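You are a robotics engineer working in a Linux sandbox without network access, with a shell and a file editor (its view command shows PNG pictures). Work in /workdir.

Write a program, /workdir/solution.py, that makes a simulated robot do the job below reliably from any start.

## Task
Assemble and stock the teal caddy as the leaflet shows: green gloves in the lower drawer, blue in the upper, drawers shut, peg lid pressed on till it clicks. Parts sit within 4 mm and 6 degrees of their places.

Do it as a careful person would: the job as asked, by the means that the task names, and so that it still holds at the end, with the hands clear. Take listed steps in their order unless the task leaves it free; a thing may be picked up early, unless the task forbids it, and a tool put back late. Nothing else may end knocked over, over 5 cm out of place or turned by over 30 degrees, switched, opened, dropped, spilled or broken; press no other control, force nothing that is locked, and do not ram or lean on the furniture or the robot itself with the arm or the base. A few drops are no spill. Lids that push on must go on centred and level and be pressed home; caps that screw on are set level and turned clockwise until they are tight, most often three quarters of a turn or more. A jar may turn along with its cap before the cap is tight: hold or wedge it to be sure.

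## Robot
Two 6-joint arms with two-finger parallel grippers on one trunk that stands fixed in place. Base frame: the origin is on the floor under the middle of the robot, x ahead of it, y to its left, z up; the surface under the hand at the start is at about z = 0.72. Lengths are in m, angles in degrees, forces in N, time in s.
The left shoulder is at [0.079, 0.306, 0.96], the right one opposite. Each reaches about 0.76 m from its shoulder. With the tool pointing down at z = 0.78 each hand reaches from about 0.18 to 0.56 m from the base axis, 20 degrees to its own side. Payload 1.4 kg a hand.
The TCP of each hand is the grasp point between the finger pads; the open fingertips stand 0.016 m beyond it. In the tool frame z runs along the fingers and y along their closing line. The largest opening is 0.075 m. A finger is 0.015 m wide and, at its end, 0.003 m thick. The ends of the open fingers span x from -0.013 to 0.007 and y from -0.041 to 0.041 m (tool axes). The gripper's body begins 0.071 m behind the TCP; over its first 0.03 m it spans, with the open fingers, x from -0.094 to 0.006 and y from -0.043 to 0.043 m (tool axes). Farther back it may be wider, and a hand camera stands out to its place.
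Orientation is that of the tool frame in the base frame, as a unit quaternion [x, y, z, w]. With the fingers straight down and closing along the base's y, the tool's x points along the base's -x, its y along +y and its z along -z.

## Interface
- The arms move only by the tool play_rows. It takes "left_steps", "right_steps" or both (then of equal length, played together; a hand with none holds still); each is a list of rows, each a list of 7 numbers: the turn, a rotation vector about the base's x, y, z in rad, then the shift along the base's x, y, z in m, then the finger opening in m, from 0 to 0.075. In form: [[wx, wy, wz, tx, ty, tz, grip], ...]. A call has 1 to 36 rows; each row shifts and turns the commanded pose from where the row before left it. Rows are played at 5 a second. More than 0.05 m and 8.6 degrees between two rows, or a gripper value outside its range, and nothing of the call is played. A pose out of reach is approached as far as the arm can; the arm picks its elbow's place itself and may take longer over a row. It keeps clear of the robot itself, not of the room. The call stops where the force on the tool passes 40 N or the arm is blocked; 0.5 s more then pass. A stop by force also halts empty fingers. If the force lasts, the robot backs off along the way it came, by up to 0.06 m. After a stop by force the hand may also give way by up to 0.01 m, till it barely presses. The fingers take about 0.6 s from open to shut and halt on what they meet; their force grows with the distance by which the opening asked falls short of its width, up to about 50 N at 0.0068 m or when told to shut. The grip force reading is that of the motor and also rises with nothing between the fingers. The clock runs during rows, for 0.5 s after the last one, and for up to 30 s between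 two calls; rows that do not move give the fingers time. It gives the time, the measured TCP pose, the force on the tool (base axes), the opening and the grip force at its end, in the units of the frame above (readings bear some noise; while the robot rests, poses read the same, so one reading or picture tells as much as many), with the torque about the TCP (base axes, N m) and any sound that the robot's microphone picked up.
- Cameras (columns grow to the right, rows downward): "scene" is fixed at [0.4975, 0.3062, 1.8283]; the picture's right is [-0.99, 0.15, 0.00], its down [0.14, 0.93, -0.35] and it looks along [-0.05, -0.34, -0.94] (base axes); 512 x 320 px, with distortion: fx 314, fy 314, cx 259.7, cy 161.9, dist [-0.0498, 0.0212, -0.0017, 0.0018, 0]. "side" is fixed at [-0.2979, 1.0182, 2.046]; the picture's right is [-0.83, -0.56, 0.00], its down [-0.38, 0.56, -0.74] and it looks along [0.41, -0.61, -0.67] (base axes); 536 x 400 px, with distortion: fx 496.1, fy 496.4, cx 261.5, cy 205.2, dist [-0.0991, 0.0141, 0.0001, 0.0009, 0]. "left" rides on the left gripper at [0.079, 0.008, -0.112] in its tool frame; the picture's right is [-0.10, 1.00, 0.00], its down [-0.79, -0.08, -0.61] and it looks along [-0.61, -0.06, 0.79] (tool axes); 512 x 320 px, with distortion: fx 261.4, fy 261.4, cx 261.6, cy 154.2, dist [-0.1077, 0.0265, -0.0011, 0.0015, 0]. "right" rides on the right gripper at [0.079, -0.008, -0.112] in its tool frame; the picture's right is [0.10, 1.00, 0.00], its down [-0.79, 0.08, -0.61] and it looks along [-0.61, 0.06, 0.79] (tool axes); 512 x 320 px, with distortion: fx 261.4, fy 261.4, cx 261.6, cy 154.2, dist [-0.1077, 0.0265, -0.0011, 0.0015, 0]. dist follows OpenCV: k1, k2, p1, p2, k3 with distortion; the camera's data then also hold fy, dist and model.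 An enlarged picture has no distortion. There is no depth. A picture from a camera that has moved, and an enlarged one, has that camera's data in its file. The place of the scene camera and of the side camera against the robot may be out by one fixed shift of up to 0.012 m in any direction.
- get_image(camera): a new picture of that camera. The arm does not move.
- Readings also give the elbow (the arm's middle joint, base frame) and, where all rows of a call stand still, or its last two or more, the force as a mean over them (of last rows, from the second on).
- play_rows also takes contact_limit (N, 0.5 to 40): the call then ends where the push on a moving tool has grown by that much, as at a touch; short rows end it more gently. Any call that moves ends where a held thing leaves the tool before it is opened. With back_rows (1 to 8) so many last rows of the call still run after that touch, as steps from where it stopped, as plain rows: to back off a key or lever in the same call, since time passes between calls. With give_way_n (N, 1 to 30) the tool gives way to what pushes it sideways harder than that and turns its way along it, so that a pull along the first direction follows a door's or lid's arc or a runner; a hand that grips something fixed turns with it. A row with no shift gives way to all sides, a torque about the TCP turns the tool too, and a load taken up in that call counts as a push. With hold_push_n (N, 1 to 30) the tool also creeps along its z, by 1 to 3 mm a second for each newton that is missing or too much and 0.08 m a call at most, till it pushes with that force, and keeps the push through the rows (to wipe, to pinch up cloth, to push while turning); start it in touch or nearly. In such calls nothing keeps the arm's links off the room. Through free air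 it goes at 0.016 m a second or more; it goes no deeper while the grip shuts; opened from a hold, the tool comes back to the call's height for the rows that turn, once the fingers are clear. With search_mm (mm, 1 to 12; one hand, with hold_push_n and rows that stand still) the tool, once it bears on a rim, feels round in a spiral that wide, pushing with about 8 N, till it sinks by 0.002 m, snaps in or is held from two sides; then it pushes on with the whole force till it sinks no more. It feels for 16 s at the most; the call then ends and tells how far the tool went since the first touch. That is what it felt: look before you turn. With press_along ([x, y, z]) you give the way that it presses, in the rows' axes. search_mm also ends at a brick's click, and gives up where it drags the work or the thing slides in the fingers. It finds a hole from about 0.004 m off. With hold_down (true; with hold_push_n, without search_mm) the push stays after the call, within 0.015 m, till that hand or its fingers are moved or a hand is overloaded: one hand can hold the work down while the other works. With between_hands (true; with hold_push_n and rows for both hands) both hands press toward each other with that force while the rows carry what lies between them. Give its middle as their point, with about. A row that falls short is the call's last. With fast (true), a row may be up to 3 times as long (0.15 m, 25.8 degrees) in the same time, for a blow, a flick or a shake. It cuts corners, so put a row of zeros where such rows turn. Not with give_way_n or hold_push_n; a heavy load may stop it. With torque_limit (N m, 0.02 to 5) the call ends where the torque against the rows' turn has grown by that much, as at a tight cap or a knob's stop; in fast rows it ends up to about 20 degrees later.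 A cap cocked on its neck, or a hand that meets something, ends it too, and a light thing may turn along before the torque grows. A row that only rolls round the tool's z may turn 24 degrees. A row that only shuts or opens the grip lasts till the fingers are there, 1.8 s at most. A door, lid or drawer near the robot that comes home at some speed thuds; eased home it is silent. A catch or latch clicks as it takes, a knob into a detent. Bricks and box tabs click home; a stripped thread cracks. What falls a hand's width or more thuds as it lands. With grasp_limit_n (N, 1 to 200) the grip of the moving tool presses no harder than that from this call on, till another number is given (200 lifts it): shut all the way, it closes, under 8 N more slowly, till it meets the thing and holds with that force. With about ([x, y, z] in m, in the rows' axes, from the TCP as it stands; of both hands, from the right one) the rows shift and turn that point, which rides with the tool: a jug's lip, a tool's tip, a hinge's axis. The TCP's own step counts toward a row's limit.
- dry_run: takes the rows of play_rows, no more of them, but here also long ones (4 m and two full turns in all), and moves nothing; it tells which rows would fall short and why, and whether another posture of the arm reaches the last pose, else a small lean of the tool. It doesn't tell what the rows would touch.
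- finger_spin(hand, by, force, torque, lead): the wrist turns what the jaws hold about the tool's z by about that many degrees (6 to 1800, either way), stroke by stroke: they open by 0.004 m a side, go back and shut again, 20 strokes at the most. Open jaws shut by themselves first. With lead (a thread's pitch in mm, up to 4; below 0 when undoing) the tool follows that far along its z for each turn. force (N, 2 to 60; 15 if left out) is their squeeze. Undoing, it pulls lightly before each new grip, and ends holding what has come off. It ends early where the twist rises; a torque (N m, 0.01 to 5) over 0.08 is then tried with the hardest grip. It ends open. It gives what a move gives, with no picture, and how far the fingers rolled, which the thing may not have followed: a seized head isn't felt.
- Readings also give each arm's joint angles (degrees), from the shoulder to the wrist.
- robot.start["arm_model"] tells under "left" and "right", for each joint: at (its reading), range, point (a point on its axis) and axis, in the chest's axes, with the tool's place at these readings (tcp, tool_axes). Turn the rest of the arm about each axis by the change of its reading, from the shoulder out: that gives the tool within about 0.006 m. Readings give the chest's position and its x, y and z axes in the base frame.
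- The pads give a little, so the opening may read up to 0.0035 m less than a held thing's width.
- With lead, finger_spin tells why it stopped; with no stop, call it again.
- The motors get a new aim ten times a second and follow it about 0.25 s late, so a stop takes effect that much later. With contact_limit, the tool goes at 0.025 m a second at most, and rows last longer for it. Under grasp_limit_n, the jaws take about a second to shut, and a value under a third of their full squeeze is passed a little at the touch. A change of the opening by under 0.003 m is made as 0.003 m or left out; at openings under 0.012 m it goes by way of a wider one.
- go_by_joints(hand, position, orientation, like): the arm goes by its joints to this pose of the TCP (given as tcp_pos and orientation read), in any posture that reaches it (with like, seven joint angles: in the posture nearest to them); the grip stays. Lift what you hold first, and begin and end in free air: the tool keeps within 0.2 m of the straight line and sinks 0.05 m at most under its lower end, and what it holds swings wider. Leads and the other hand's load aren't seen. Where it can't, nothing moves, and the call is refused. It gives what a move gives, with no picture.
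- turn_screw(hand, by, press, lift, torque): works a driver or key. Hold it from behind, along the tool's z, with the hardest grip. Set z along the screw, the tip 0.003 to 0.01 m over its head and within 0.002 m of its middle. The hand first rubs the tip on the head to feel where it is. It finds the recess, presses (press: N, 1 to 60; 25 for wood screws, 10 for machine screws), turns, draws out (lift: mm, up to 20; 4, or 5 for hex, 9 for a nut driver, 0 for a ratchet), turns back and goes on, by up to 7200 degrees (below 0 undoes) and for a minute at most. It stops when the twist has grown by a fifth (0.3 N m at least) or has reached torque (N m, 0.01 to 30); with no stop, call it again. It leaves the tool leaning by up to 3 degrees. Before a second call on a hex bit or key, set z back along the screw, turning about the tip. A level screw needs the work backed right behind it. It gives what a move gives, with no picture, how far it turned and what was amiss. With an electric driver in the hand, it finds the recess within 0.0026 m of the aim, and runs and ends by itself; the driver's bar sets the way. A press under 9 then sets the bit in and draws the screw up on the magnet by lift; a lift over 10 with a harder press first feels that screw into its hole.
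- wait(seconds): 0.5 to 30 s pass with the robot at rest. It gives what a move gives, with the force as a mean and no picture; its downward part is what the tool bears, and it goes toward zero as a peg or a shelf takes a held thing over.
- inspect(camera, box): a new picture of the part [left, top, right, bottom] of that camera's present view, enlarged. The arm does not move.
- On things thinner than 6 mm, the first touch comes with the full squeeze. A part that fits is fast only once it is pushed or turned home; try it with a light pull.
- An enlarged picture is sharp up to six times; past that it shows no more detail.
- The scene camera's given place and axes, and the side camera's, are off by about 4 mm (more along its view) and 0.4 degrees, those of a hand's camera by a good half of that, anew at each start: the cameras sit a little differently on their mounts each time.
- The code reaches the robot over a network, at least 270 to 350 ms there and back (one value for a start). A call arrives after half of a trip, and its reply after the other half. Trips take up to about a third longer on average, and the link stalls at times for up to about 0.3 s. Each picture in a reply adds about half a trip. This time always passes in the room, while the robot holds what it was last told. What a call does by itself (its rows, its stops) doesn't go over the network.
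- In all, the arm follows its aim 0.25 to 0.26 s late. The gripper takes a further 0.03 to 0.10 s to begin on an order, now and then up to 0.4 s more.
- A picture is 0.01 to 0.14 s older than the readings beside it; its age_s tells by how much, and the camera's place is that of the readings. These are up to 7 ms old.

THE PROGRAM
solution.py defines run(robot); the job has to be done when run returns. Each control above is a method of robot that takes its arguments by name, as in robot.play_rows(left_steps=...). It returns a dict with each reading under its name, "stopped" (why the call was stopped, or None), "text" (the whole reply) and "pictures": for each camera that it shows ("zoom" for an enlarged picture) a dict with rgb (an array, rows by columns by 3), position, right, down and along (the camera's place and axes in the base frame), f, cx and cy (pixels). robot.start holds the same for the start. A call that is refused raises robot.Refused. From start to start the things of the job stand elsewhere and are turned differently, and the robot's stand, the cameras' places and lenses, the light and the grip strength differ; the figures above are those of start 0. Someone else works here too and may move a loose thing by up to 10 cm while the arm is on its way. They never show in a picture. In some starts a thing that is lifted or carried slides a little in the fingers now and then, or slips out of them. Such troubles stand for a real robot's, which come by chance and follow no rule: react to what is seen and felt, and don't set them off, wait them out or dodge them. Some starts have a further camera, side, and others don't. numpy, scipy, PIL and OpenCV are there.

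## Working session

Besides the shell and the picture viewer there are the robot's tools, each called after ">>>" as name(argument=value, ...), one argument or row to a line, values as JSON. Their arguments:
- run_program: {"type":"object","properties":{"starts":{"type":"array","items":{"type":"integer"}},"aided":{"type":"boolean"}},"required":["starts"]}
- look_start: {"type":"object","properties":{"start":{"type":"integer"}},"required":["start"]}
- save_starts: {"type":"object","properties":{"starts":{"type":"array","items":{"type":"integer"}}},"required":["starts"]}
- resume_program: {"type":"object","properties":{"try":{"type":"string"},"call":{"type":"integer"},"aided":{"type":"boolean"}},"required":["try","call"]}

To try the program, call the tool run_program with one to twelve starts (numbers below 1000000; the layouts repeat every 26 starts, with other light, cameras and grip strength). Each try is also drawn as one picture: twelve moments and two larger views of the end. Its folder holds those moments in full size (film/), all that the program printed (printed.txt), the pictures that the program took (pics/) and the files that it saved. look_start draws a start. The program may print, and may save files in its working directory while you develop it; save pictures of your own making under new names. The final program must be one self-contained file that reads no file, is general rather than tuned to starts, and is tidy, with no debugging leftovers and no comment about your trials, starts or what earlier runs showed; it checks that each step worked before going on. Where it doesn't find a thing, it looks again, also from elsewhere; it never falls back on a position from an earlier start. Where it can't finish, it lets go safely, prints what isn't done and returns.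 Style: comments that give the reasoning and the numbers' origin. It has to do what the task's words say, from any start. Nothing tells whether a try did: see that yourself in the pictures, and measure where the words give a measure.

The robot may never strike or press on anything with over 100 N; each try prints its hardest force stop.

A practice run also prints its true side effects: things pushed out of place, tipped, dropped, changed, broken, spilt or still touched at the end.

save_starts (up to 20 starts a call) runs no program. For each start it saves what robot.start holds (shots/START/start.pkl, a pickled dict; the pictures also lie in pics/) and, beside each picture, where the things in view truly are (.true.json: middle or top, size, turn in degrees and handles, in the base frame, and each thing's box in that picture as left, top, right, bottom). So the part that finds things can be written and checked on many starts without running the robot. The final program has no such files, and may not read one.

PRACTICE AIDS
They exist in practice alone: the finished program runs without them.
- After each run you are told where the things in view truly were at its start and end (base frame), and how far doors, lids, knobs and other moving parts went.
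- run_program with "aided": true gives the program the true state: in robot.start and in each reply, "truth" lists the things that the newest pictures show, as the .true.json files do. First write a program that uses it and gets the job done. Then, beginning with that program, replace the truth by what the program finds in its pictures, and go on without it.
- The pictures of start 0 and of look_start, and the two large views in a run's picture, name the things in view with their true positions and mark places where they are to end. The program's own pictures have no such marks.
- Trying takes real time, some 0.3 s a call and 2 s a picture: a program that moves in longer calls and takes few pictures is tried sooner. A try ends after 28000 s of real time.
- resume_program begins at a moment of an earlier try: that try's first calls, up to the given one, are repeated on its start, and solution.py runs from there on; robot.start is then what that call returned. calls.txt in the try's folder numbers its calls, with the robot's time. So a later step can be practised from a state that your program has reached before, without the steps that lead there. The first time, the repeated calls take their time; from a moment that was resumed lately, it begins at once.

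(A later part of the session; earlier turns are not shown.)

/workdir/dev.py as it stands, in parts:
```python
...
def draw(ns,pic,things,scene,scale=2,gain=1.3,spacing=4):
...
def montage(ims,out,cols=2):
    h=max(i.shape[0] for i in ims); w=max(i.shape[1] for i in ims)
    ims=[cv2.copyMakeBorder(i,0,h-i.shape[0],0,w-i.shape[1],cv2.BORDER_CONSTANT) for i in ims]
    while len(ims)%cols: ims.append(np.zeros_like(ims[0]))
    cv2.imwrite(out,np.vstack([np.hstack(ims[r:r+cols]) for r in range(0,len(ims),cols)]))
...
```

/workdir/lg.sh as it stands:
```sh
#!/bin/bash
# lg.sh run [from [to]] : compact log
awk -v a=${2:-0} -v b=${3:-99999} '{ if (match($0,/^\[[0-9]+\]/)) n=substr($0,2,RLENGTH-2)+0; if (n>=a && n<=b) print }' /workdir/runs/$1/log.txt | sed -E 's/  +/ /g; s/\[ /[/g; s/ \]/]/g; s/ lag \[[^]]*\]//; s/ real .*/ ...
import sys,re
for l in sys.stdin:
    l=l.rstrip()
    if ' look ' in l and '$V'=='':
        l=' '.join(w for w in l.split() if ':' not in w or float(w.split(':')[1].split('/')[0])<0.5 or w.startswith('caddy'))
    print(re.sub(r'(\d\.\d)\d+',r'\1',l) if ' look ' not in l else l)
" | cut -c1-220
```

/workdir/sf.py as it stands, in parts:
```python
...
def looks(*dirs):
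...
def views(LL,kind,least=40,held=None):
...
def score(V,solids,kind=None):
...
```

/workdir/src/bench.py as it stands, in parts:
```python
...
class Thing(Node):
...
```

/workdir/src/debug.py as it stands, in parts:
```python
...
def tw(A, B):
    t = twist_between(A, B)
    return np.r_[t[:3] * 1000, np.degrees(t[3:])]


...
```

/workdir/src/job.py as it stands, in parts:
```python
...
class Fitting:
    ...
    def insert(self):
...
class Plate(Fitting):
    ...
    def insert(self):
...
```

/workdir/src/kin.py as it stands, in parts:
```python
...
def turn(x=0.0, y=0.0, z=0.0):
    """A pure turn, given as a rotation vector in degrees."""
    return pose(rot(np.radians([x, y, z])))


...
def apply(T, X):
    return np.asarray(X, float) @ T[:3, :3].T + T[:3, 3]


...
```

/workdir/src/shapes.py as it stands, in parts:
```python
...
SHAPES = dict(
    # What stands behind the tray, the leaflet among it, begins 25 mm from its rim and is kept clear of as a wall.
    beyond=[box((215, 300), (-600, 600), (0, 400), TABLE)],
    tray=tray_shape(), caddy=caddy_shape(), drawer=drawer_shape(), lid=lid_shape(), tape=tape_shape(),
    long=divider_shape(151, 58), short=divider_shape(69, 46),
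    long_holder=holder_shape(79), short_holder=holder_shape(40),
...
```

>>> run_program(
  starts=[104,110,100,106],
  aided=true,
)

```text
start 104: the program ran to its end; ended at 938 s after 507 calls; force stops 0; side effects: org drawer1 is still touched; picture: runs/028_start104/film.png
truly, at the start (base frame, m): long divider middle [0.62, -0.26, 0.753], turned 0.0 degrees; short divider middle [0.455, -0.12, 0.747], turned -90.0 degrees; short divider middle [0.455, -0.162, 0.747], turned -90.0 degrees; short divider middle [0.455, -0.204, 0.747], turned -90.0 degrees; white drawer middle [0.615, 0.27, 0.746], turned -90.0 degrees; white drawer middle [0.615, 0.143, 0.746], turned -90.0 degrees; green glove bundle middle [0.43, 0.275, 0.734], turned -90.0 degrees; blue glove bundle middle [0.43, 0.18, 0.734], turned -90.0 degrees; plaster tape roll middle [0.405, 0.1, 0.736], turned -90.0 degrees; pink lotion bottle middle [0.48, -0.385, 0.78], turned -90.0 degrees; red dressing carton middle [0.48, -0.305, 0.764], turned -90.0 degrees; brown antiseptic bottle middle [0.395, -0.255, 0.763], turned -90.0 degrees; yellow cotton bud tub middle [0.395, -0.32, 0.764], turned -90.0 degrees; purple gauze roll middle [0.395, -0.39, 0.761], turned -90.0 degrees; peg lid middle [0.625, -0.36, 0.746], turned -90.0 degrees; grey parts tray middle [0.53, -0.055, 0.729], turned -90.0 degrees
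truly, at the end (base frame, m): long divider middle [0.598, -0.115, 0.757], turned 83.0 degrees; short divider middle [0.633, -0.12, 0.751], turned -97.0 degrees; short divider middle [0.563, -0.086, 0.751], turned -96.0 degrees; short divider middle [0.557, -0.137, 0.751], turned -97.0 degrees; white drawer middle [0.615, 0.27, 0.746], turned -90.0 degrees; white drawer middle [0.447, 0.034, 0.749], turned -97.0 degrees; green glove bundle middle [0.43, 0.275, 0.734], turned -90.0 degrees; blue glove bundle middle [0.43, 0.18, 0.734], turned -90.0 degrees; plaster tape roll middle [0.403, 0.112, 0.736], turned -98.0 degrees; pink lotion bottle middle [0.48, -0.385, 0.78], turned -90.0 degrees; red dressing carton middle [0.48, -0.305, 0.764], turned -90.0 degrees; brown antiseptic bottle middle [0.395, -0.255, 0.763], turned -90.0 degrees; yellow cotton bud tub middle [0.395, -0.32, 0.764], turned -90.0 degrees; purple gauze roll middle [0.395, -0.39, 0.761], turned -90.0 degrees; peg lid middle [0.625, -0.36, 0.746], turned -90.0 degrees; grey parts tray middle [0.53, -0.055, 0.729], turned -90.0 degrees
Attempt 1 at the lower drawer: the lower drawer does not go into the tower.
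Attempt 2 at the lower drawer: the lower drawer does not go into the tower.
Attempt 3 at the lower drawer: the lower drawer does not go into the tower.
Attempt 4 at the lower drawer: the lower drawer does not go into the tower.
Attempt 5 at the lower drawer: the lower drawer does not go into the tower.
[507] TROUBLE the lower drawer could not be fitted

start 110: the program ran to its end; ended at 256 s after 95 calls; force stops 2, the hardest at 40 N; side effects: org long is still touched; picture: runs/028_start110/film.png
truly, at the start (base frame, m): long divider middle [0.67, -0.31, 0.753], turned 0.0 degrees; short divider middle [0.505, -0.17, 0.747], turned -90.0 degrees; short divider middle [0.505, -0.212, 0.747], turned -90.0 degrees; short divider middle [0.505, -0.254, 0.747], turned -90.0 degrees; white drawer middle [0.665, 0.22, 0.746], turned -90.0 degrees; white drawer middle [0.665, 0.093, 0.746], turned -90.0 degrees; green glove bundle middle [0.48, 0.225, 0.734], turned -90.0 degrees; blue glove bundle middle [0.48, 0.13, 0.734], turned -90.0 degrees; plaster tape roll middle [0.455, 0.05, 0.736], turned -90.0 degrees; pink lotion bottle middle [0.53, -0.435, 0.78], turned -90.0 degrees; red dressing carton middle [0.53, -0.355, 0.764], turned -90.0 degrees; brown antiseptic bottle middle [0.445, -0.305, 0.763], turned -90.0 degrees; yellow cotton bud tub middle [0.445, -0.37, 0.764], turned -90.0 degrees; purple gauze roll middle [0.445, -0.44, 0.761], turned -90.0 degrees; peg lid middle [0.675, -0.41, 0.746], turned -90.0 degrees; grey parts tray middle [0.58, -0.105, 0.729], turned -90.0 degrees
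truly, at the end (base frame, m): long divider middle [0.615, -0.185, 0.845], turned 73.0 degrees; short divider middle [0.505, -0.17, 0.747], turned -90.0 degrees; short divider middle [0.505, -0.212, 0.747], turned -90.0 degrees; short divider middle [0.505, -0.254, 0.747], turned -90.0 degrees; white drawer middle [0.665, 0.22, 0.746], turned -90.0 degrees; white drawer middle [0.665, 0.093, 0.746], turned -90.0 degrees; green glove bundle middle [0.48, 0.225, 0.734], turned -90.0 degrees; blue glove bundle middle [0.48, 0.13, 0.734], turned -90.0 degrees; plaster tape roll middle [0.455, 0.05, 0.736], turned -90.0 degrees; pink lotion bottle middle [0.53, -0.435, 0.78], turned -90.0 degrees; red dressing carton middle [0.53, -0.355, 0.764], turned -90.0 degrees; brown antiseptic bottle middle [0.445, -0.305, 0.763], turned -90.0 degrees; yellow cotton bud tub middle [0.445, -0.37, 0.764], turned -90.0 degrees; purple gauze roll middle [0.445, -0.44, 0.761], turned -90.0 degrees; peg lid middle [0.675, -0.41, 0.746], turned -90.0 degrees; teal caddy middle [0.646, -0.131, 0.776], turned -107.0 degrees
Attempt 1 at the long divider: the long is not where it was.
Attempt 2 at the long divider: the long is not where it was.
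Attempt 3 at the long divider: the caddy is not where it was.
Attempt 4 at the long divider: the right arm was stopped: stopped in row 8 (right hand): the force on the tool passed its limit at 40 N (the readings are from after the stop); the commanded pose is now the measured one.
Attempt 5 at the long divider: the right arm was stopped: stopped in row 6 (right hand): the force on the tool passed its limit at 40 N (the readings are from after the stop); the commanded pose is now the measured one.
[95] TROUBLE the long divider could not be fitted

start 100: the program ran to its end; ended at 895 s after 524 calls; force stops 0; side effects: org drawer1 is still touched; picture: runs/028_start100/film.png
truly, at the start (base frame, m): long divider middle [0.67, -0.21, 0.753], turned 0.0 degrees; short divider middle [0.505, -0.07, 0.747], turned -90.0 degrees; short divider middle [0.505, -0.112, 0.747], turned -90.0 degrees; short divider middle [0.505, -0.154, 0.747], turned -90.0 degrees; white drawer middle [0.665, 0.32, 0.746], turned -90.0 degrees; white drawer middle [0.665, 0.193, 0.746], turned -90.0 degrees; green glove bundle middle [0.48, 0.325, 0.734], turned -90.0 degrees; blue glove bundle middle [0.48, 0.23, 0.734], turned -90.0 degrees; plaster tape roll middle [0.455, 0.15, 0.736], turned -90.0 degrees; pink lotion bottle middle [0.53, -0.335, 0.78], turned -90.0 degrees; red dressing carton middle [0.53, -0.255, 0.764], turned -90.0 degrees; brown antiseptic bottle middle [0.445, -0.205, 0.763], turned -90.0 degrees; yellow cotton bud tub middle [0.445, -0.27, 0.764], turned -90.0 degrees; purple gauze roll middle [0.445, -0.34, 0.761], turned -90.0 degrees; peg lid middle [0.675, -0.31, 0.746], turned -90.0 degrees
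truly, at the end (base frame, m): long divider middle [0.675, -0.101, 0.757], turned 85.0 degrees; short divider middle [0.641, -0.073, 0.751], turned -95.0 degrees; short divider middle [0.711, -0.106, 0.751], turned -95.0 degrees; short divider middle [0.636, -0.125, 0.751], turned -95.0 degrees; white drawer middle [0.665, 0.32, 0.746], turned -90.0 degrees; white drawer middle [0.519, 0.044, 0.75], turned -94.0 degrees; green glove bundle middle [0.48, 0.325, 0.734], turned -90.0 degrees; blue glove bundle middle [0.48, 0.23, 0.734], turned -90.0 degrees; plaster tape roll middle [0.455, 0.15, 0.736], turned -90.0 degrees; pink lotion bottle middle [0.53, -0.335, 0.78], turned -90.0 degrees; red dressing carton middle [0.53, -0.255, 0.764], turned -90.0 degrees; brown antiseptic bottle middle [0.445, -0.205, 0.763], turned -90.0 degrees; yellow cotton bud tub middle [0.445, -0.27, 0.764], turned -90.0 degrees; purple gauze roll middle [0.445, -0.34, 0.761], turned -90.0 degrees; peg lid middle [0.675, -0.31, 0.746], turned -90.0 degrees; grey parts tray middle [0.58, -0.005, 0.729], turned -90.0 degrees
Attempt 1 at the lower drawer: the caddy is not where it was.
Attempt 2 at the lower drawer: the lower drawer does not go into the tower.
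Attempt 3 at the lower drawer: the lower drawer does not go into the tower.
Attempt 4 at the lower drawer: the lower drawer does not go into the tower.
Attempt 5 at the lower drawer: the lower drawer does not go into the tower.
[524] TROUBLE the lower drawer could not be fitted

start 106: the program crashed; ended at 118 s after 46 calls; force stops 0; side effects: none; picture: runs/028_start106/film.png
truly, at the start (base frame, m): long divider middle [0.67, -0.36, 0.753], turned 0.0 degrees; short divider middle [0.505, -0.22, 0.747], turned -90.0 degrees; short divider middle [0.505, -0.262, 0.747], turned -90.0 degrees; short divider middle [0.505, -0.304, 0.747], turned -90.0 degrees; white drawer middle [0.665, 0.17, 0.746], turned -90.0 degrees; white drawer middle [0.665, 0.043, 0.746], turned -90.0 degrees; green glove bundle middle [0.48, 0.175, 0.734], turned -90.0 degrees; blue glove bundle middle [0.48, 0.08, 0.734], turned -90.0 degrees; plaster tape roll middle [0.455, 0.0, 0.736], turned -90.0 degrees; pink lotion bottle middle [0.53, -0.485, 0.78], turned -90.0 degrees; red dressing carton middle [0.53, -0.405, 0.764], turned -90.0 degrees; brown antiseptic bottle middle [0.445, -0.355, 0.763], turned -90.0 degrees; yellow cotton bud tub middle [0.445, -0.42, 0.764], turned -90.0 degrees; purple gauze roll middle [0.445, -0.49, 0.761], turned -90.0 degrees; peg lid middle [0.675, -0.46, 0.746], turned -90.0 degrees; grey parts tray middle [0.58, -0.155, 0.729], turned -90.0 degrees
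truly, at the end (base frame, m): long divider middle [0.67, -0.36, 0.753], turned 0.0 degrees; short divider middle [0.505, -0.22, 0.747], turned -90.0 degrees; short divider middle [0.505, -0.262, 0.747], turned -90.0 degrees; short divider middle [0.505, -0.304, 0.747], turned -90.0 degrees; white drawer middle [0.665, 0.17, 0.746], turned -90.0 degrees; white drawer middle [0.665, 0.043, 0.746], turned -90.0 degrees; green glove bundle middle [0.48, 0.175, 0.734], turned -90.0 degrees; blue glove bundle middle [0.48, 0.08, 0.734], turned -90.0 degrees; plaster tape roll middle [0.455, 0.0, 0.736], turned -90.0 degrees; pink lotion bottle middle [0.53, -0.485, 0.78], turned -90.0 degrees; red dressing carton middle [0.53, -0.405, 0.764], turned -90.0 degrees; brown antiseptic bottle middle [0.445, -0.355, 0.763], turned -90.0 degrees; yellow cotton bud tub middle [0.445, -0.42, 0.764], turned -90.0 degrees; purple gauze roll middle [0.445, -0.49, 0.761], turned -90.0 degrees; peg lid middle [0.675, -0.46, 0.746], turned -90.0 degrees
Traceback (most recent call last):
  File "solution.py", line 1936, in run
    job.carry_out(step)
    ~~~~~~~~~~~~~^^^^^^
  File "solution.py", line 1770, in carry_out
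    fitting.carry_out()
    ~~~~~~~~~~~~~~~~~^^
  File "solution.py", line 1473, in carry_out
    bench.watch(arm, part, poses[-1], [T @ self.grasp for T in [shift(0, 0, 60) @ part.world()] + poses])
    ~~~~~~~~~~~^^^^^^^^^^^^^^^^^^^^^^^^^^^^^^^^^^^^^^^^^^^^^^^^^^^^^^^^^^^^^^^^^^^^^^^^^^^^^^^^^^^^^^^^^^
  File "solution.py", line 1331, in watch
    self.travel(arm, views[np.argmax(merits)])
                           ~~~~~~~~~^^^^^^^^
ValueError: attempt to get argmax of an empty sequence
```

```bash
cd /workdir
grep -E "plan|slid|done|TROUBLE|watch|lost|found" runs/028_start104/log.txt | grep -v "^\[9\]" | sed -E 's/  +/ /g' | cut -c1-170 | head -30
```

```text
[26] slide right [622.99 -64.02] 1.00 to [610.99 -88.02] -18.00 at 0.00 tilt 50.00
[44] slid [ 0.19 1.36 0.09 -0. 0.02 -0.01] [(600, -91, 776, -108.0, 0)]
[44] plan the long divider right 1.19 turn 0.00 last 0.00 at [-55. 0. 55.] azimuth 0 tilt 35
[47] watch 0.95 0.95 [423.55 -36.97 982.02]
[70] done the long divider [ 0.91 -0.54 0.53 -0.07 0.06 0.03] 0.87/167 off [13 4 -1] tilt 0
[70] slide right [611.76 -86.52] -18.05 to [590.99 -76.02] 0.00 at 0.00 tilt 55.00
[88] slid [ 0.98 -2.27 0.1 0.01 0. -0.14] [(580, -84, 776, -91.0, 0)]
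[88] plan the back divider right 1.29 turn 0.00 last 0.00 at [ 5. 0. 42.] azimuth 0 tilt 40
[91] watch 0.78 0.80 [523.53 40.27 967.25]
[117] done the back divider [-0.42 0.16 0.26 -0.02 -0.12 0.57] 0.89/58 off [13 4 0] tilt 0
[117] slide right [592.67 -79.4 ] -0.61 to [590.99 -52.02] 0.00 at 0.00 tilt 40.00
[132] slid [ 1.24 -4.49 -0.09 -0.06 0.03 -0.28] [(580, -60, 776, -91.0, 0)]
[132] plan the front right divider right 1.38 turn 0.00 last 0.00 at [-5. 0. 42.] azimuth 0 tilt 20
[135] watch 0.79 0.78 [514.16 61.38 959.69]
[164] done the front right divider [ 0.78 0.17 0.36 -0.08 0.02 0.32] 0.89/101 off [13 4 0] tilt 0
[164] plan the front left divider right 1.27 turn 0.00 last 0.00 at [-15. 0. 42.] azimuth 0 tilt 50
[167] watch 0.68 0.67 [363.41 74.1 993.96]
[193] done the front left divider [ 0.54 -0.21 0.52 0.05 0.27 0.41] 0.82/49 off [13 4 -1] tilt 0
[193] plan the lower drawer left 1.16 turn 0.00 last 0.00 at [-96. 0. 29.] azimuth 0 tilt 25
[197] watch 0.99 0.99 [ 430.51 -166.62 926.23]
[252] TROUBLE the lower drawer does not go into the tower
[263] watch 0.99 0.99 [ 434.78 -161.08 926.31]
[309] TROUBLE the lower drawer does not go into the tower
[320] watch 0.99 0.99 [ 442.7 -157.64 927.79]
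[378] TROUBLE the lower drawer does not go into the tower
[389] watch 0.99 0.99 [ 445.88 -155.96 926.67]
[450] TROUBLE the lower drawer does not go into the tower
[461] watch 0.99 0.99 [ 452.99 -154.17 925.92]
[507] TROUBLE the lower drawer does not go into the tower
[507] TROUBLE the lower drawer could not be fitted
```

```bash
cd /workdir && V=1 ./lg.sh 028_start104 197 232 | grep -v route | cut -c1-190; ls runs/028_start104/o2[0-2]*
```

```text
[197] look right hand:0.77/173 caddy:0.85/193 green:0.73/11 drawer:0.34/36 blue:0.80/22 tape:0.86/50 long:0.88/30 short:0.85/24
[197] watch 0.9 0.9 [430.5 -166.6 926.2]
[198] l tcp [539.2 144.9 800.0] F [0.6, 0.8, 0.3] op 27.6
[199] look left hand:0.80/160 caddy:0.71/185 drawer:0.85/97 drawer:0.69/130
[200] l tcp [538.8 147.2 773.1] F [-0.8, 0.0, 0.2] op 27.6
[201] look left hand:0.81/161 caddy:0.80/121 drawer:0.65/84 drawer:0.69/132 blue:0.42/20
[202] l tcp [539.7 146.1 754.5] F [-3.8, 1.2, 0.7] op 27.6
[203] l tcp [539.0 146.5 753.1] F [-1.9, 0.4, 0.8] op 9.3
[204] l tcp [337.9 25.4 791.2] F [0.5, -1.1, 0.7] op 9.3
[206] look left hand:0.83/136 caddy:0.82/295 red:0.80/30 green:0.90/64 drawer:0.67/108 blue:0.89/98 tape:0.82/74 lid:0.76/48 brown:0.49/13 short:0.69/9 short:0.89/31 drawer:0.54/338
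[206] at [-161.1 3.0 18.9 0.6 4.4 -0.2] in hand [-0.5 -0.0 2.4 -0.1 -0.9 -0.0] off [11 3 0] tilt 6
[207] l tcp [339.4 24.9 768.0] F [0.0, 0.3, -0.4] op 9.3
[209] look left hand:0.83/142 caddy:0.81/233 red:0.80/27 green:0.72/40 drawer:0.77/86 blue:0.86/126 tape:0.88/94 lid:0.76/48 short:0.86/29 drawer:0.60/352
[209] at [-156.5 3.3 0.1 0.3 2.8 0.5] in hand [0.0 -0.0 3.0 -0.1 -1.4 -0.1] off [11 4 -1] tilt 5
[210] l tcp [344.3 26.3 765.5] F [-1.5, 1.7, 0.1] op 9.3
[212] look left hand:0.83/141 caddy:0.83/210 red:0.83/28 green:0.72/31 drawer:0.74/86 blue:0.82/133 tape:0.91/110 lid:0.74/44 short:0.86/30 drawer:0.60/352
[212] at [-152.3 0.4 -0.2 0.2 2.2 -0.1] in hand [0.2 -0.1 2.5 -0.1 -1.2 -0.2] off [11 5 0] tilt 4
[213] l tcp [345.0 24.2 765.5] F [1.4, -2.2, -1.4] op 9.3
[215] look left hand:0.83/142 caddy:0.84/206 red:0.81/28 green:0.76/28 drawer:0.72/87 blue:0.81/134 tape:0.93/116 lid:0.71/44 short:0.86/30 drawer:0.60/360
[215] at [-150.9 -0.3 0.5 -0.1 1.7 0.1] in hand [0.1 -0.1 2.9 -0.2 -1.3 -0.2] off [10 5 -1] tilt 3
[216] l tcp [351.0 25.1 767.9] F [-4.3, 1.1, 0.8] op 9.3
[218] look left hand:0.83/141 caddy:0.83/225 red:0.84/27 green:0.70/26 drawer:0.79/88 blue:0.83/134 tape:0.94/117 lid:0.80/47 short:0.88/35 drawer:0.59/348
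[218] at [-147.5 -1.3 -0.1 0.2 3.1 -0.1] in hand [0.1 -0.1 2.3 -0.2 -1.1 -0.3] off [11 4 -1] tilt 5
[219] l tcp [341.8 25.2 767.7] F [0.7, -1.6, -0.8] op 9.3
[221] look left hand:0.83/142 caddy:0.82/230 red:0.84/30 green:0.69/32 drawer:0.75/86 blue:0.85/126 tape:0.94/107 lid:0.69/47 short:0.85/29 drawer:0.58/353
[221] at [-154.6 0.1 0.0 0.0 2.8 0.0] in hand [-0.1 -0.2 3.2 -0.2 -1.4 -0.3] off [11 4 -1] tilt 5
[222] l tcp [343.5 26.6 766.5] F [0.1, 0.9, 0.3] op 9.3
[224] look left hand:0.83/142 caddy:0.82/220 red:0.82/30 green:0.67/32 drawer:0.72/85 blue:0.87/128 tape:0.95/113 lid:0.75/44 short:0.86/30 drawer:0.59/359
[224] at [-153.4 0.3 0.7 0.2 2.3 -0.1] in hand [-0. -0.2 2.9 -0.2 -1.2 -0.3] off [11 4 -1] tilt 4
[225] l tcp [351.0 26.8 768.1] F [-4.8, 2.4, 2.7] op 9.3
[227] look left hand:0.82/142 caddy:0.82/224 red:0.85/29 green:0.69/21 drawer:0.77/88 blue:0.86/131 tape:0.95/113 lid:0.79/49 short:0.87/33 drawer:0.58/346
[227] at [-150.2 -2.7 -0.2 0.3 3.3 -0.8] in hand [0.2 -0.3 2.3 -0.2 -1.1 -0.3] off [11 4 -1] tilt 5
[228] l tcp [344.0 27.4 767.8] F [1.5, -1.5, -0.3] op 9.3
[230] look left hand:0.83/142 caddy:0.82/243 red:0.83/27 green:0.82/28 drawer:0.77/91 blue:0.88/122 tape:0.92/99 lid:0.71/48 short:0.86/30 drawer:0.59/350
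[230] at [-154.3 3.1 0.2 -0.1 2.7 0.5] in hand [-0.2 -0.3 3.5 -0.2 -1.4 -0.3] off [10 5 -1] tilt 4
[231] l tcp [347.4 25.1 766.9] F [-0.7, 0.8, 0.0] op 9.3
runs/028_start104/o201_left.jpg
runs/028_start104/o206_left.jpg
runs/028_start104/o209_left.jpg
runs/028_start104/o212_left.jpg
runs/028_start104/o215_left.jpg
runs/028_start104/o218_left.jpg
runs/028_start104/o221_left.jpg
runs/028_start104/o224_left.jpg
runs/028_start104/o227_left.jpg
```

View /workdir/runs/028_start104/o218_left.jpg

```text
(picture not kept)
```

```bash
cd /workdir && for r in 018_start21 018_start10 018_start14; do echo $r; grep -A40 "plan the lower drawer" runs/$r/log.txt | grep " at " | sed -E 's/  +/ /g' | cut -c1-150 | head -7; done
```

```text
018_start21
[143] plan the lower drawer left 1.23 turn 0.00 last [0. 0. 0.] at [-94. 0. 26.] azimuth 0.00 tilt 35.00
[152] at [-163.55 1.74 66.21 0.26 0.41 -0.2 ] in hand [ 3.28 -0.01 -0.73 -0.02 0.38 0. ] [(387, 61, 815, -90.0, 1), (565, 193, 746, -90.0, 0)]
[154] at [-163.35 1.09 64.05 0.11 0.73 -0.64] in hand [ 3.8 0.03 -0.81 -0.01 0.35 0.02] [(386, 60, 813, -90.0, 1), (565, 193, 746, -90.0, 0)]
[156] at [-163.67 2.29 64.54 -0.18 0.83 -0.35] in hand [ 3.98 0.03 -0.85 -0. 0.32 0.03] [(385, 61, 813, -90.0, 1), (565, 193, 746, -90.0, 0)]
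[158] at [-165.1 4.05 63.38 -0.01 0.97 -0.19] in hand [ 4.08 0.03 -0.88 -0.01 0.3 0.04] [(384, 63, 812, -90.0, 1), (565, 193, 746, -90.0, 0)]
[160] at [-166.18 5.62 62.28 0.3 1.17 -0.11] in hand [ 4.27 0.05 -0.98 -0.01 0.29 0.04] [(382, 64, 811, -89.0, 1), (565, 193, 746, -90.0, 0)]
[162] at [-163.68 4.96 63.79 -0.05 0.79 -0.28] in hand [ 4.17 0.02 -0.95 -0.01 0.32 0.03] [(385, 63, 813, -90.0, 1), (565, 193, 746, -90.0, 0)]
018_start10
018_start14
[137] plan the lower drawer left 1.23 turn 0.00 last [0. 0. 0.] at [-92. 0. 26.] azimuth 0.00 tilt 40.00
[148] at [-164.58 2.97 76.17 0.95 0.63 -0.63] in hand [ 0.76 -0.12 1.43 0.1 -0.15 -0.07] [(565, 320, 746, -90.0, 0), (388, 62, 824, -90.0, 1)]
[150] at [-164.24 2.55 74.75 0.82 0.81 -0.9 ] in hand [ 1.8 -0.13 1.27 0.18 -0.22 -0.09] [(565, 320, 746, -90.0, 0), (387, 62, 823, -91.0, 1)]
[152] at [-166.41 5.33 73.85 1.08 0.97 -0.65] in hand [ 2.11 -0.07 1.2 0.23 -0.24 -0.07] [(565, 320, 746, -90.0, 0), (385, 65, 822, -90.0, 2)]
[154] at [-167.64 6.61 74.02 0.98 0.86 -0.72] in hand [ 2.13 -0.04 1.28 0.27 -0.3 -0.06] [(565, 320, 746, -90.0, 0), (383, 66, 822, -90.0, 1)]
[156] at [-169.15 7.73 71.43 1.08 1.54 -0.63] in hand [ 3.22 -0. 1.17 0.28 -0.01 -0.04] [(565, 320, 746, -90.0, 0), (381, 67, 820, -90.0, 2)]
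[158] at [-168.05 12.21 71.36 1.52 1.72 -0.73] in hand [ 3.51 -0.01 1.17 0.28 0.11 -0.03] [(565, 320, 746, -90.0, 0), (382, 71, 820, -91.0, 2)]
```

```bash
cd /workdir && cat > tr.py <<'E'
"""tr.py run kind from to: belief against truth"""
from sf import *
run,kind,a,b=sys.argv[1],sys.argv[2],int(sys.argv[3]),int(sys.argv[4])
for L in looks(run):
    if a<=L['call']<=b and L['name']!='survey':
        out=[L['call']]
        for k,T,h in L['things']:
            if k=='caddy' or k==kind and (h or kind=='caddy' or len(sys.argv)>5):
                th=Thing(k); mid=apply(T,(th.low+th.high)/2)
                ts=[t for t in L['truth'] or [] if dict(lid='peg lid').get(k,k) in t['name']]
                t=min(ts,key=lambda t:np.linalg.norm(mid-t['centre']),default=None)
                out+=[k,(mid*1000).round(1),'rpy',np.degrees(Rotation.from_matrix(T[:3,:3]).as_euler('xyz')).round(1)]
                if t: out+=['true',(np.array(t['centre'])*1000).round(1),t['yaw']+90,t['tilt'],'|']
        print(*out)
E
python3 tr.py 028_start104 drawer 206 230; python3 - <<'E'
import sys; sys.path.insert(0,'/workdir')
from sf import *
L=[l for l in looks('028_start104') if l['call']==218][0]
print([t for t in L['truth'] if 'drawer' in t['name']][0])
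E
```

```text
206 caddy [591.5 -54.7 776.1] rpy [-0.1  0.1 -0.5] drawer [422.3  27.3 773.7] rpy [ 0.5  4.6 -0.6] true [411.  24. 774.] -1.0 6 |
209 caddy [591.4 -54.8 776.1] rpy [-0.1  0.1 -0.4] drawer [425.9  26.2 752.5] rpy [0.2 3.  0.2] true [415.  22. 753.] 0.0 5 |
212 caddy [591.5 -54.5 776.1] rpy [-0.1  0.1 -0.4] drawer [429.9  24.6 751.2] rpy [ 0.1  2.4 -0.5] true [419.  20. 751.] -1.0 4 |
215 caddy [591.4 -54.6 776. ] rpy [-0.2  0.1 -0.4] drawer [431.1  23.6 751.2] rpy [-0.3  1.9 -0.3] true [421.  19. 752.] -1.0 3 |
218 caddy [592.  -54.6 776. ] rpy [-0.2  0.1 -0.6] drawer [435.8  23.3 752.4] rpy [ 0.   3.3 -0.8] true [425.  19. 753.] -1.0 5 |
221 caddy [591.9 -54.9 776. ] rpy [-0.2  0.1 -0.8] drawer [428.8  24.8 752.2] rpy [-0.1  3.  -0.8] true [418.  21. 753.] -1.0 5 |
224 caddy [592.  -54.7 776. ] rpy [-0.2  0.1 -0.7] drawer [429.8  25.  752.1] rpy [-0.   2.4 -0.8] true [419.  21. 753.] -1.0 4 |
227 caddy [594.  -54.6 775.9] rpy [-0.2  0.1 -0.8] drawer [435.5  23.2 752.5] rpy [ 0.1  3.5 -1.6] true [425.  19. 753.] -2.0 5 |
230 caddy [593.8 -54.9 775.9] rpy [-0.3  0.1 -1. ] drawer [431.3  27.7 752.1] rpy [-0.4  2.8 -0.5] true [421.  23. 753.] -1.0 4 |
{'name': 'white drawer', 'centre': [0.615, 0.27, 0.746], 'size': [0.095, 0.166, 0.044], 'yaw': -90.0, 'tilt': 0, 'foot_top_z': [0.724, 0.768]}
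```

```bash
cd /workdir && cat > /tmp/g1.py <<'E'
import sys; sys.path.insert(0,'/workdir')
from sf import *
LL=[l for l in looks('028_start104') if l['call']==215]
L,pp,scene,n,T,h=views(LL,'drawer',10,True)[0]
ims=[draw(ns,pp[1],[n],scene,2.4,1.5,7)]
for d in 0,1,1.6,2.5:
    for sel in [0],[1],[0,1]:
        s,c,m=score([(L,[pp[i] for i in sel],scene,n,T@turn(y=d),h)],SHAPES['drawer']); print(d,sel,round(s,2),c,tw(T,n.local))
ims.append(cv2.resize(np.clip(pp[1].raw['rgb'][:,:,::-1]*1.5,0,255).astype(np.uint8),None,fx=2.4,fy=2.4,interpolation=cv2.INTER_CUBIC))
montage([i[180:700,200:1000] for i in ims],'/workdir/v/g1.png',2)
E
python3 /tmp/g1.py
```

```text
0 [0] 0.56 83 [-0.1  -0.1  -0.15 -0.11  0.07  0.13]
0 [1] 0.4 281 [-0.04 -0.59  0.72  0.12  0.16  0.21]
0 [0, 1] 0.42 360 [-0.16 -0.09  0.01 -0.04  0.06  0.19]
1 [0] 0.56 83 [-0.77 -0.2   0.09 -0.15  0.34  0.14]
1 [1] 0.56 278 [-0.45 -0.33  1.29 -0.15  1.25  0.04]
1 [0, 1] 0.44 359 [-0.39 -0.02  0.82 -0.04  0.89  0.04]
1.6 [0] 0.58 85 [-1.36 -0.31  0.33 -0.13  0.55  0.22]
1.6 [1] 0.56 274 [-0.65 -0.29  1.31 -0.15  1.77  0.16]
1.6 [0, 1] 0.51 357 [-0.56 -0.47  1.35 -0.21  1.5   0.08]
2.5 [0] 0.39 80 [-0.01 -0.29  1.28 -0.15  1.74  0.17]
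2.5 [1] 0.54 273 [-0.78 -0.32  1.18 -0.28  2.12  0.15]
2.5 [0, 1] 0.52 355 [-0.66 -0.47  1.49 -0.18  1.76  0.13]
```

View /workdir/v/g1.png

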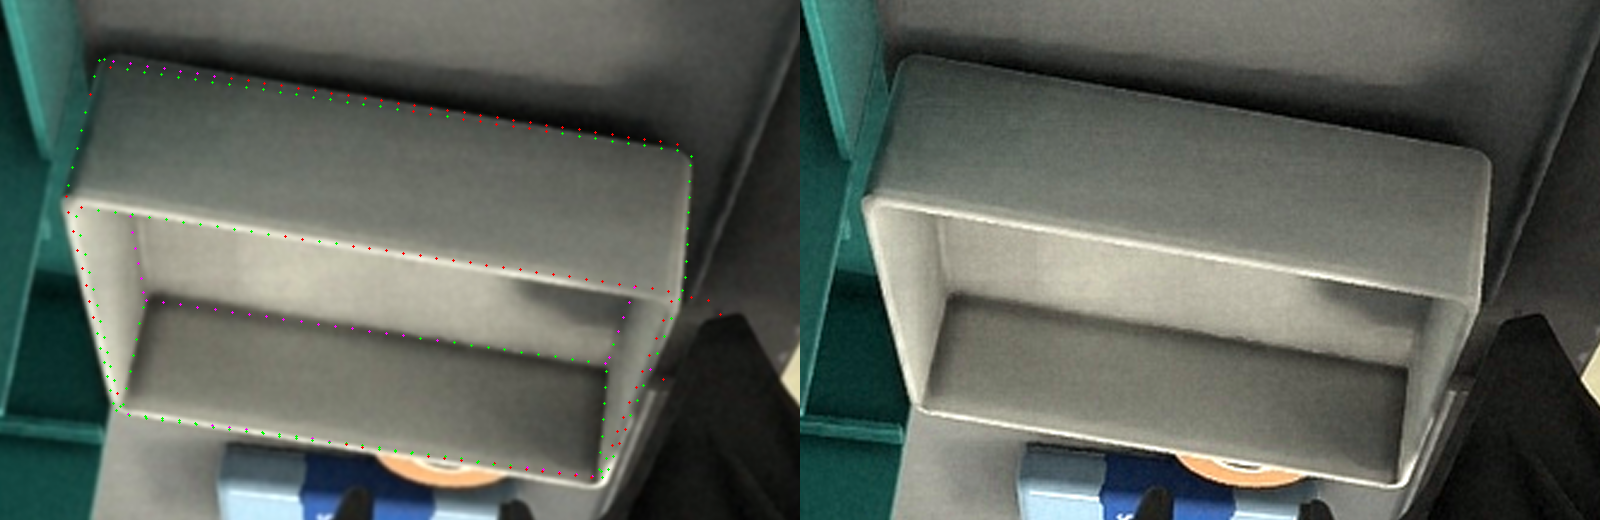

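```bash
cd /workdir; wc -l src/*.py t/*.py
```

```text
  208 src/arm.py
  232 src/belief.py
  336 src/bench.py
  133 src/debug.py
  342 src/job.py
  157 src/kin.py
  130 src/plan.py
  166 src/shapes.py
  217 src/vision.py
   15 t/a.py
   22 t/b.py
   24 t/c.py
    4 t/ov.py
 1986 total
```

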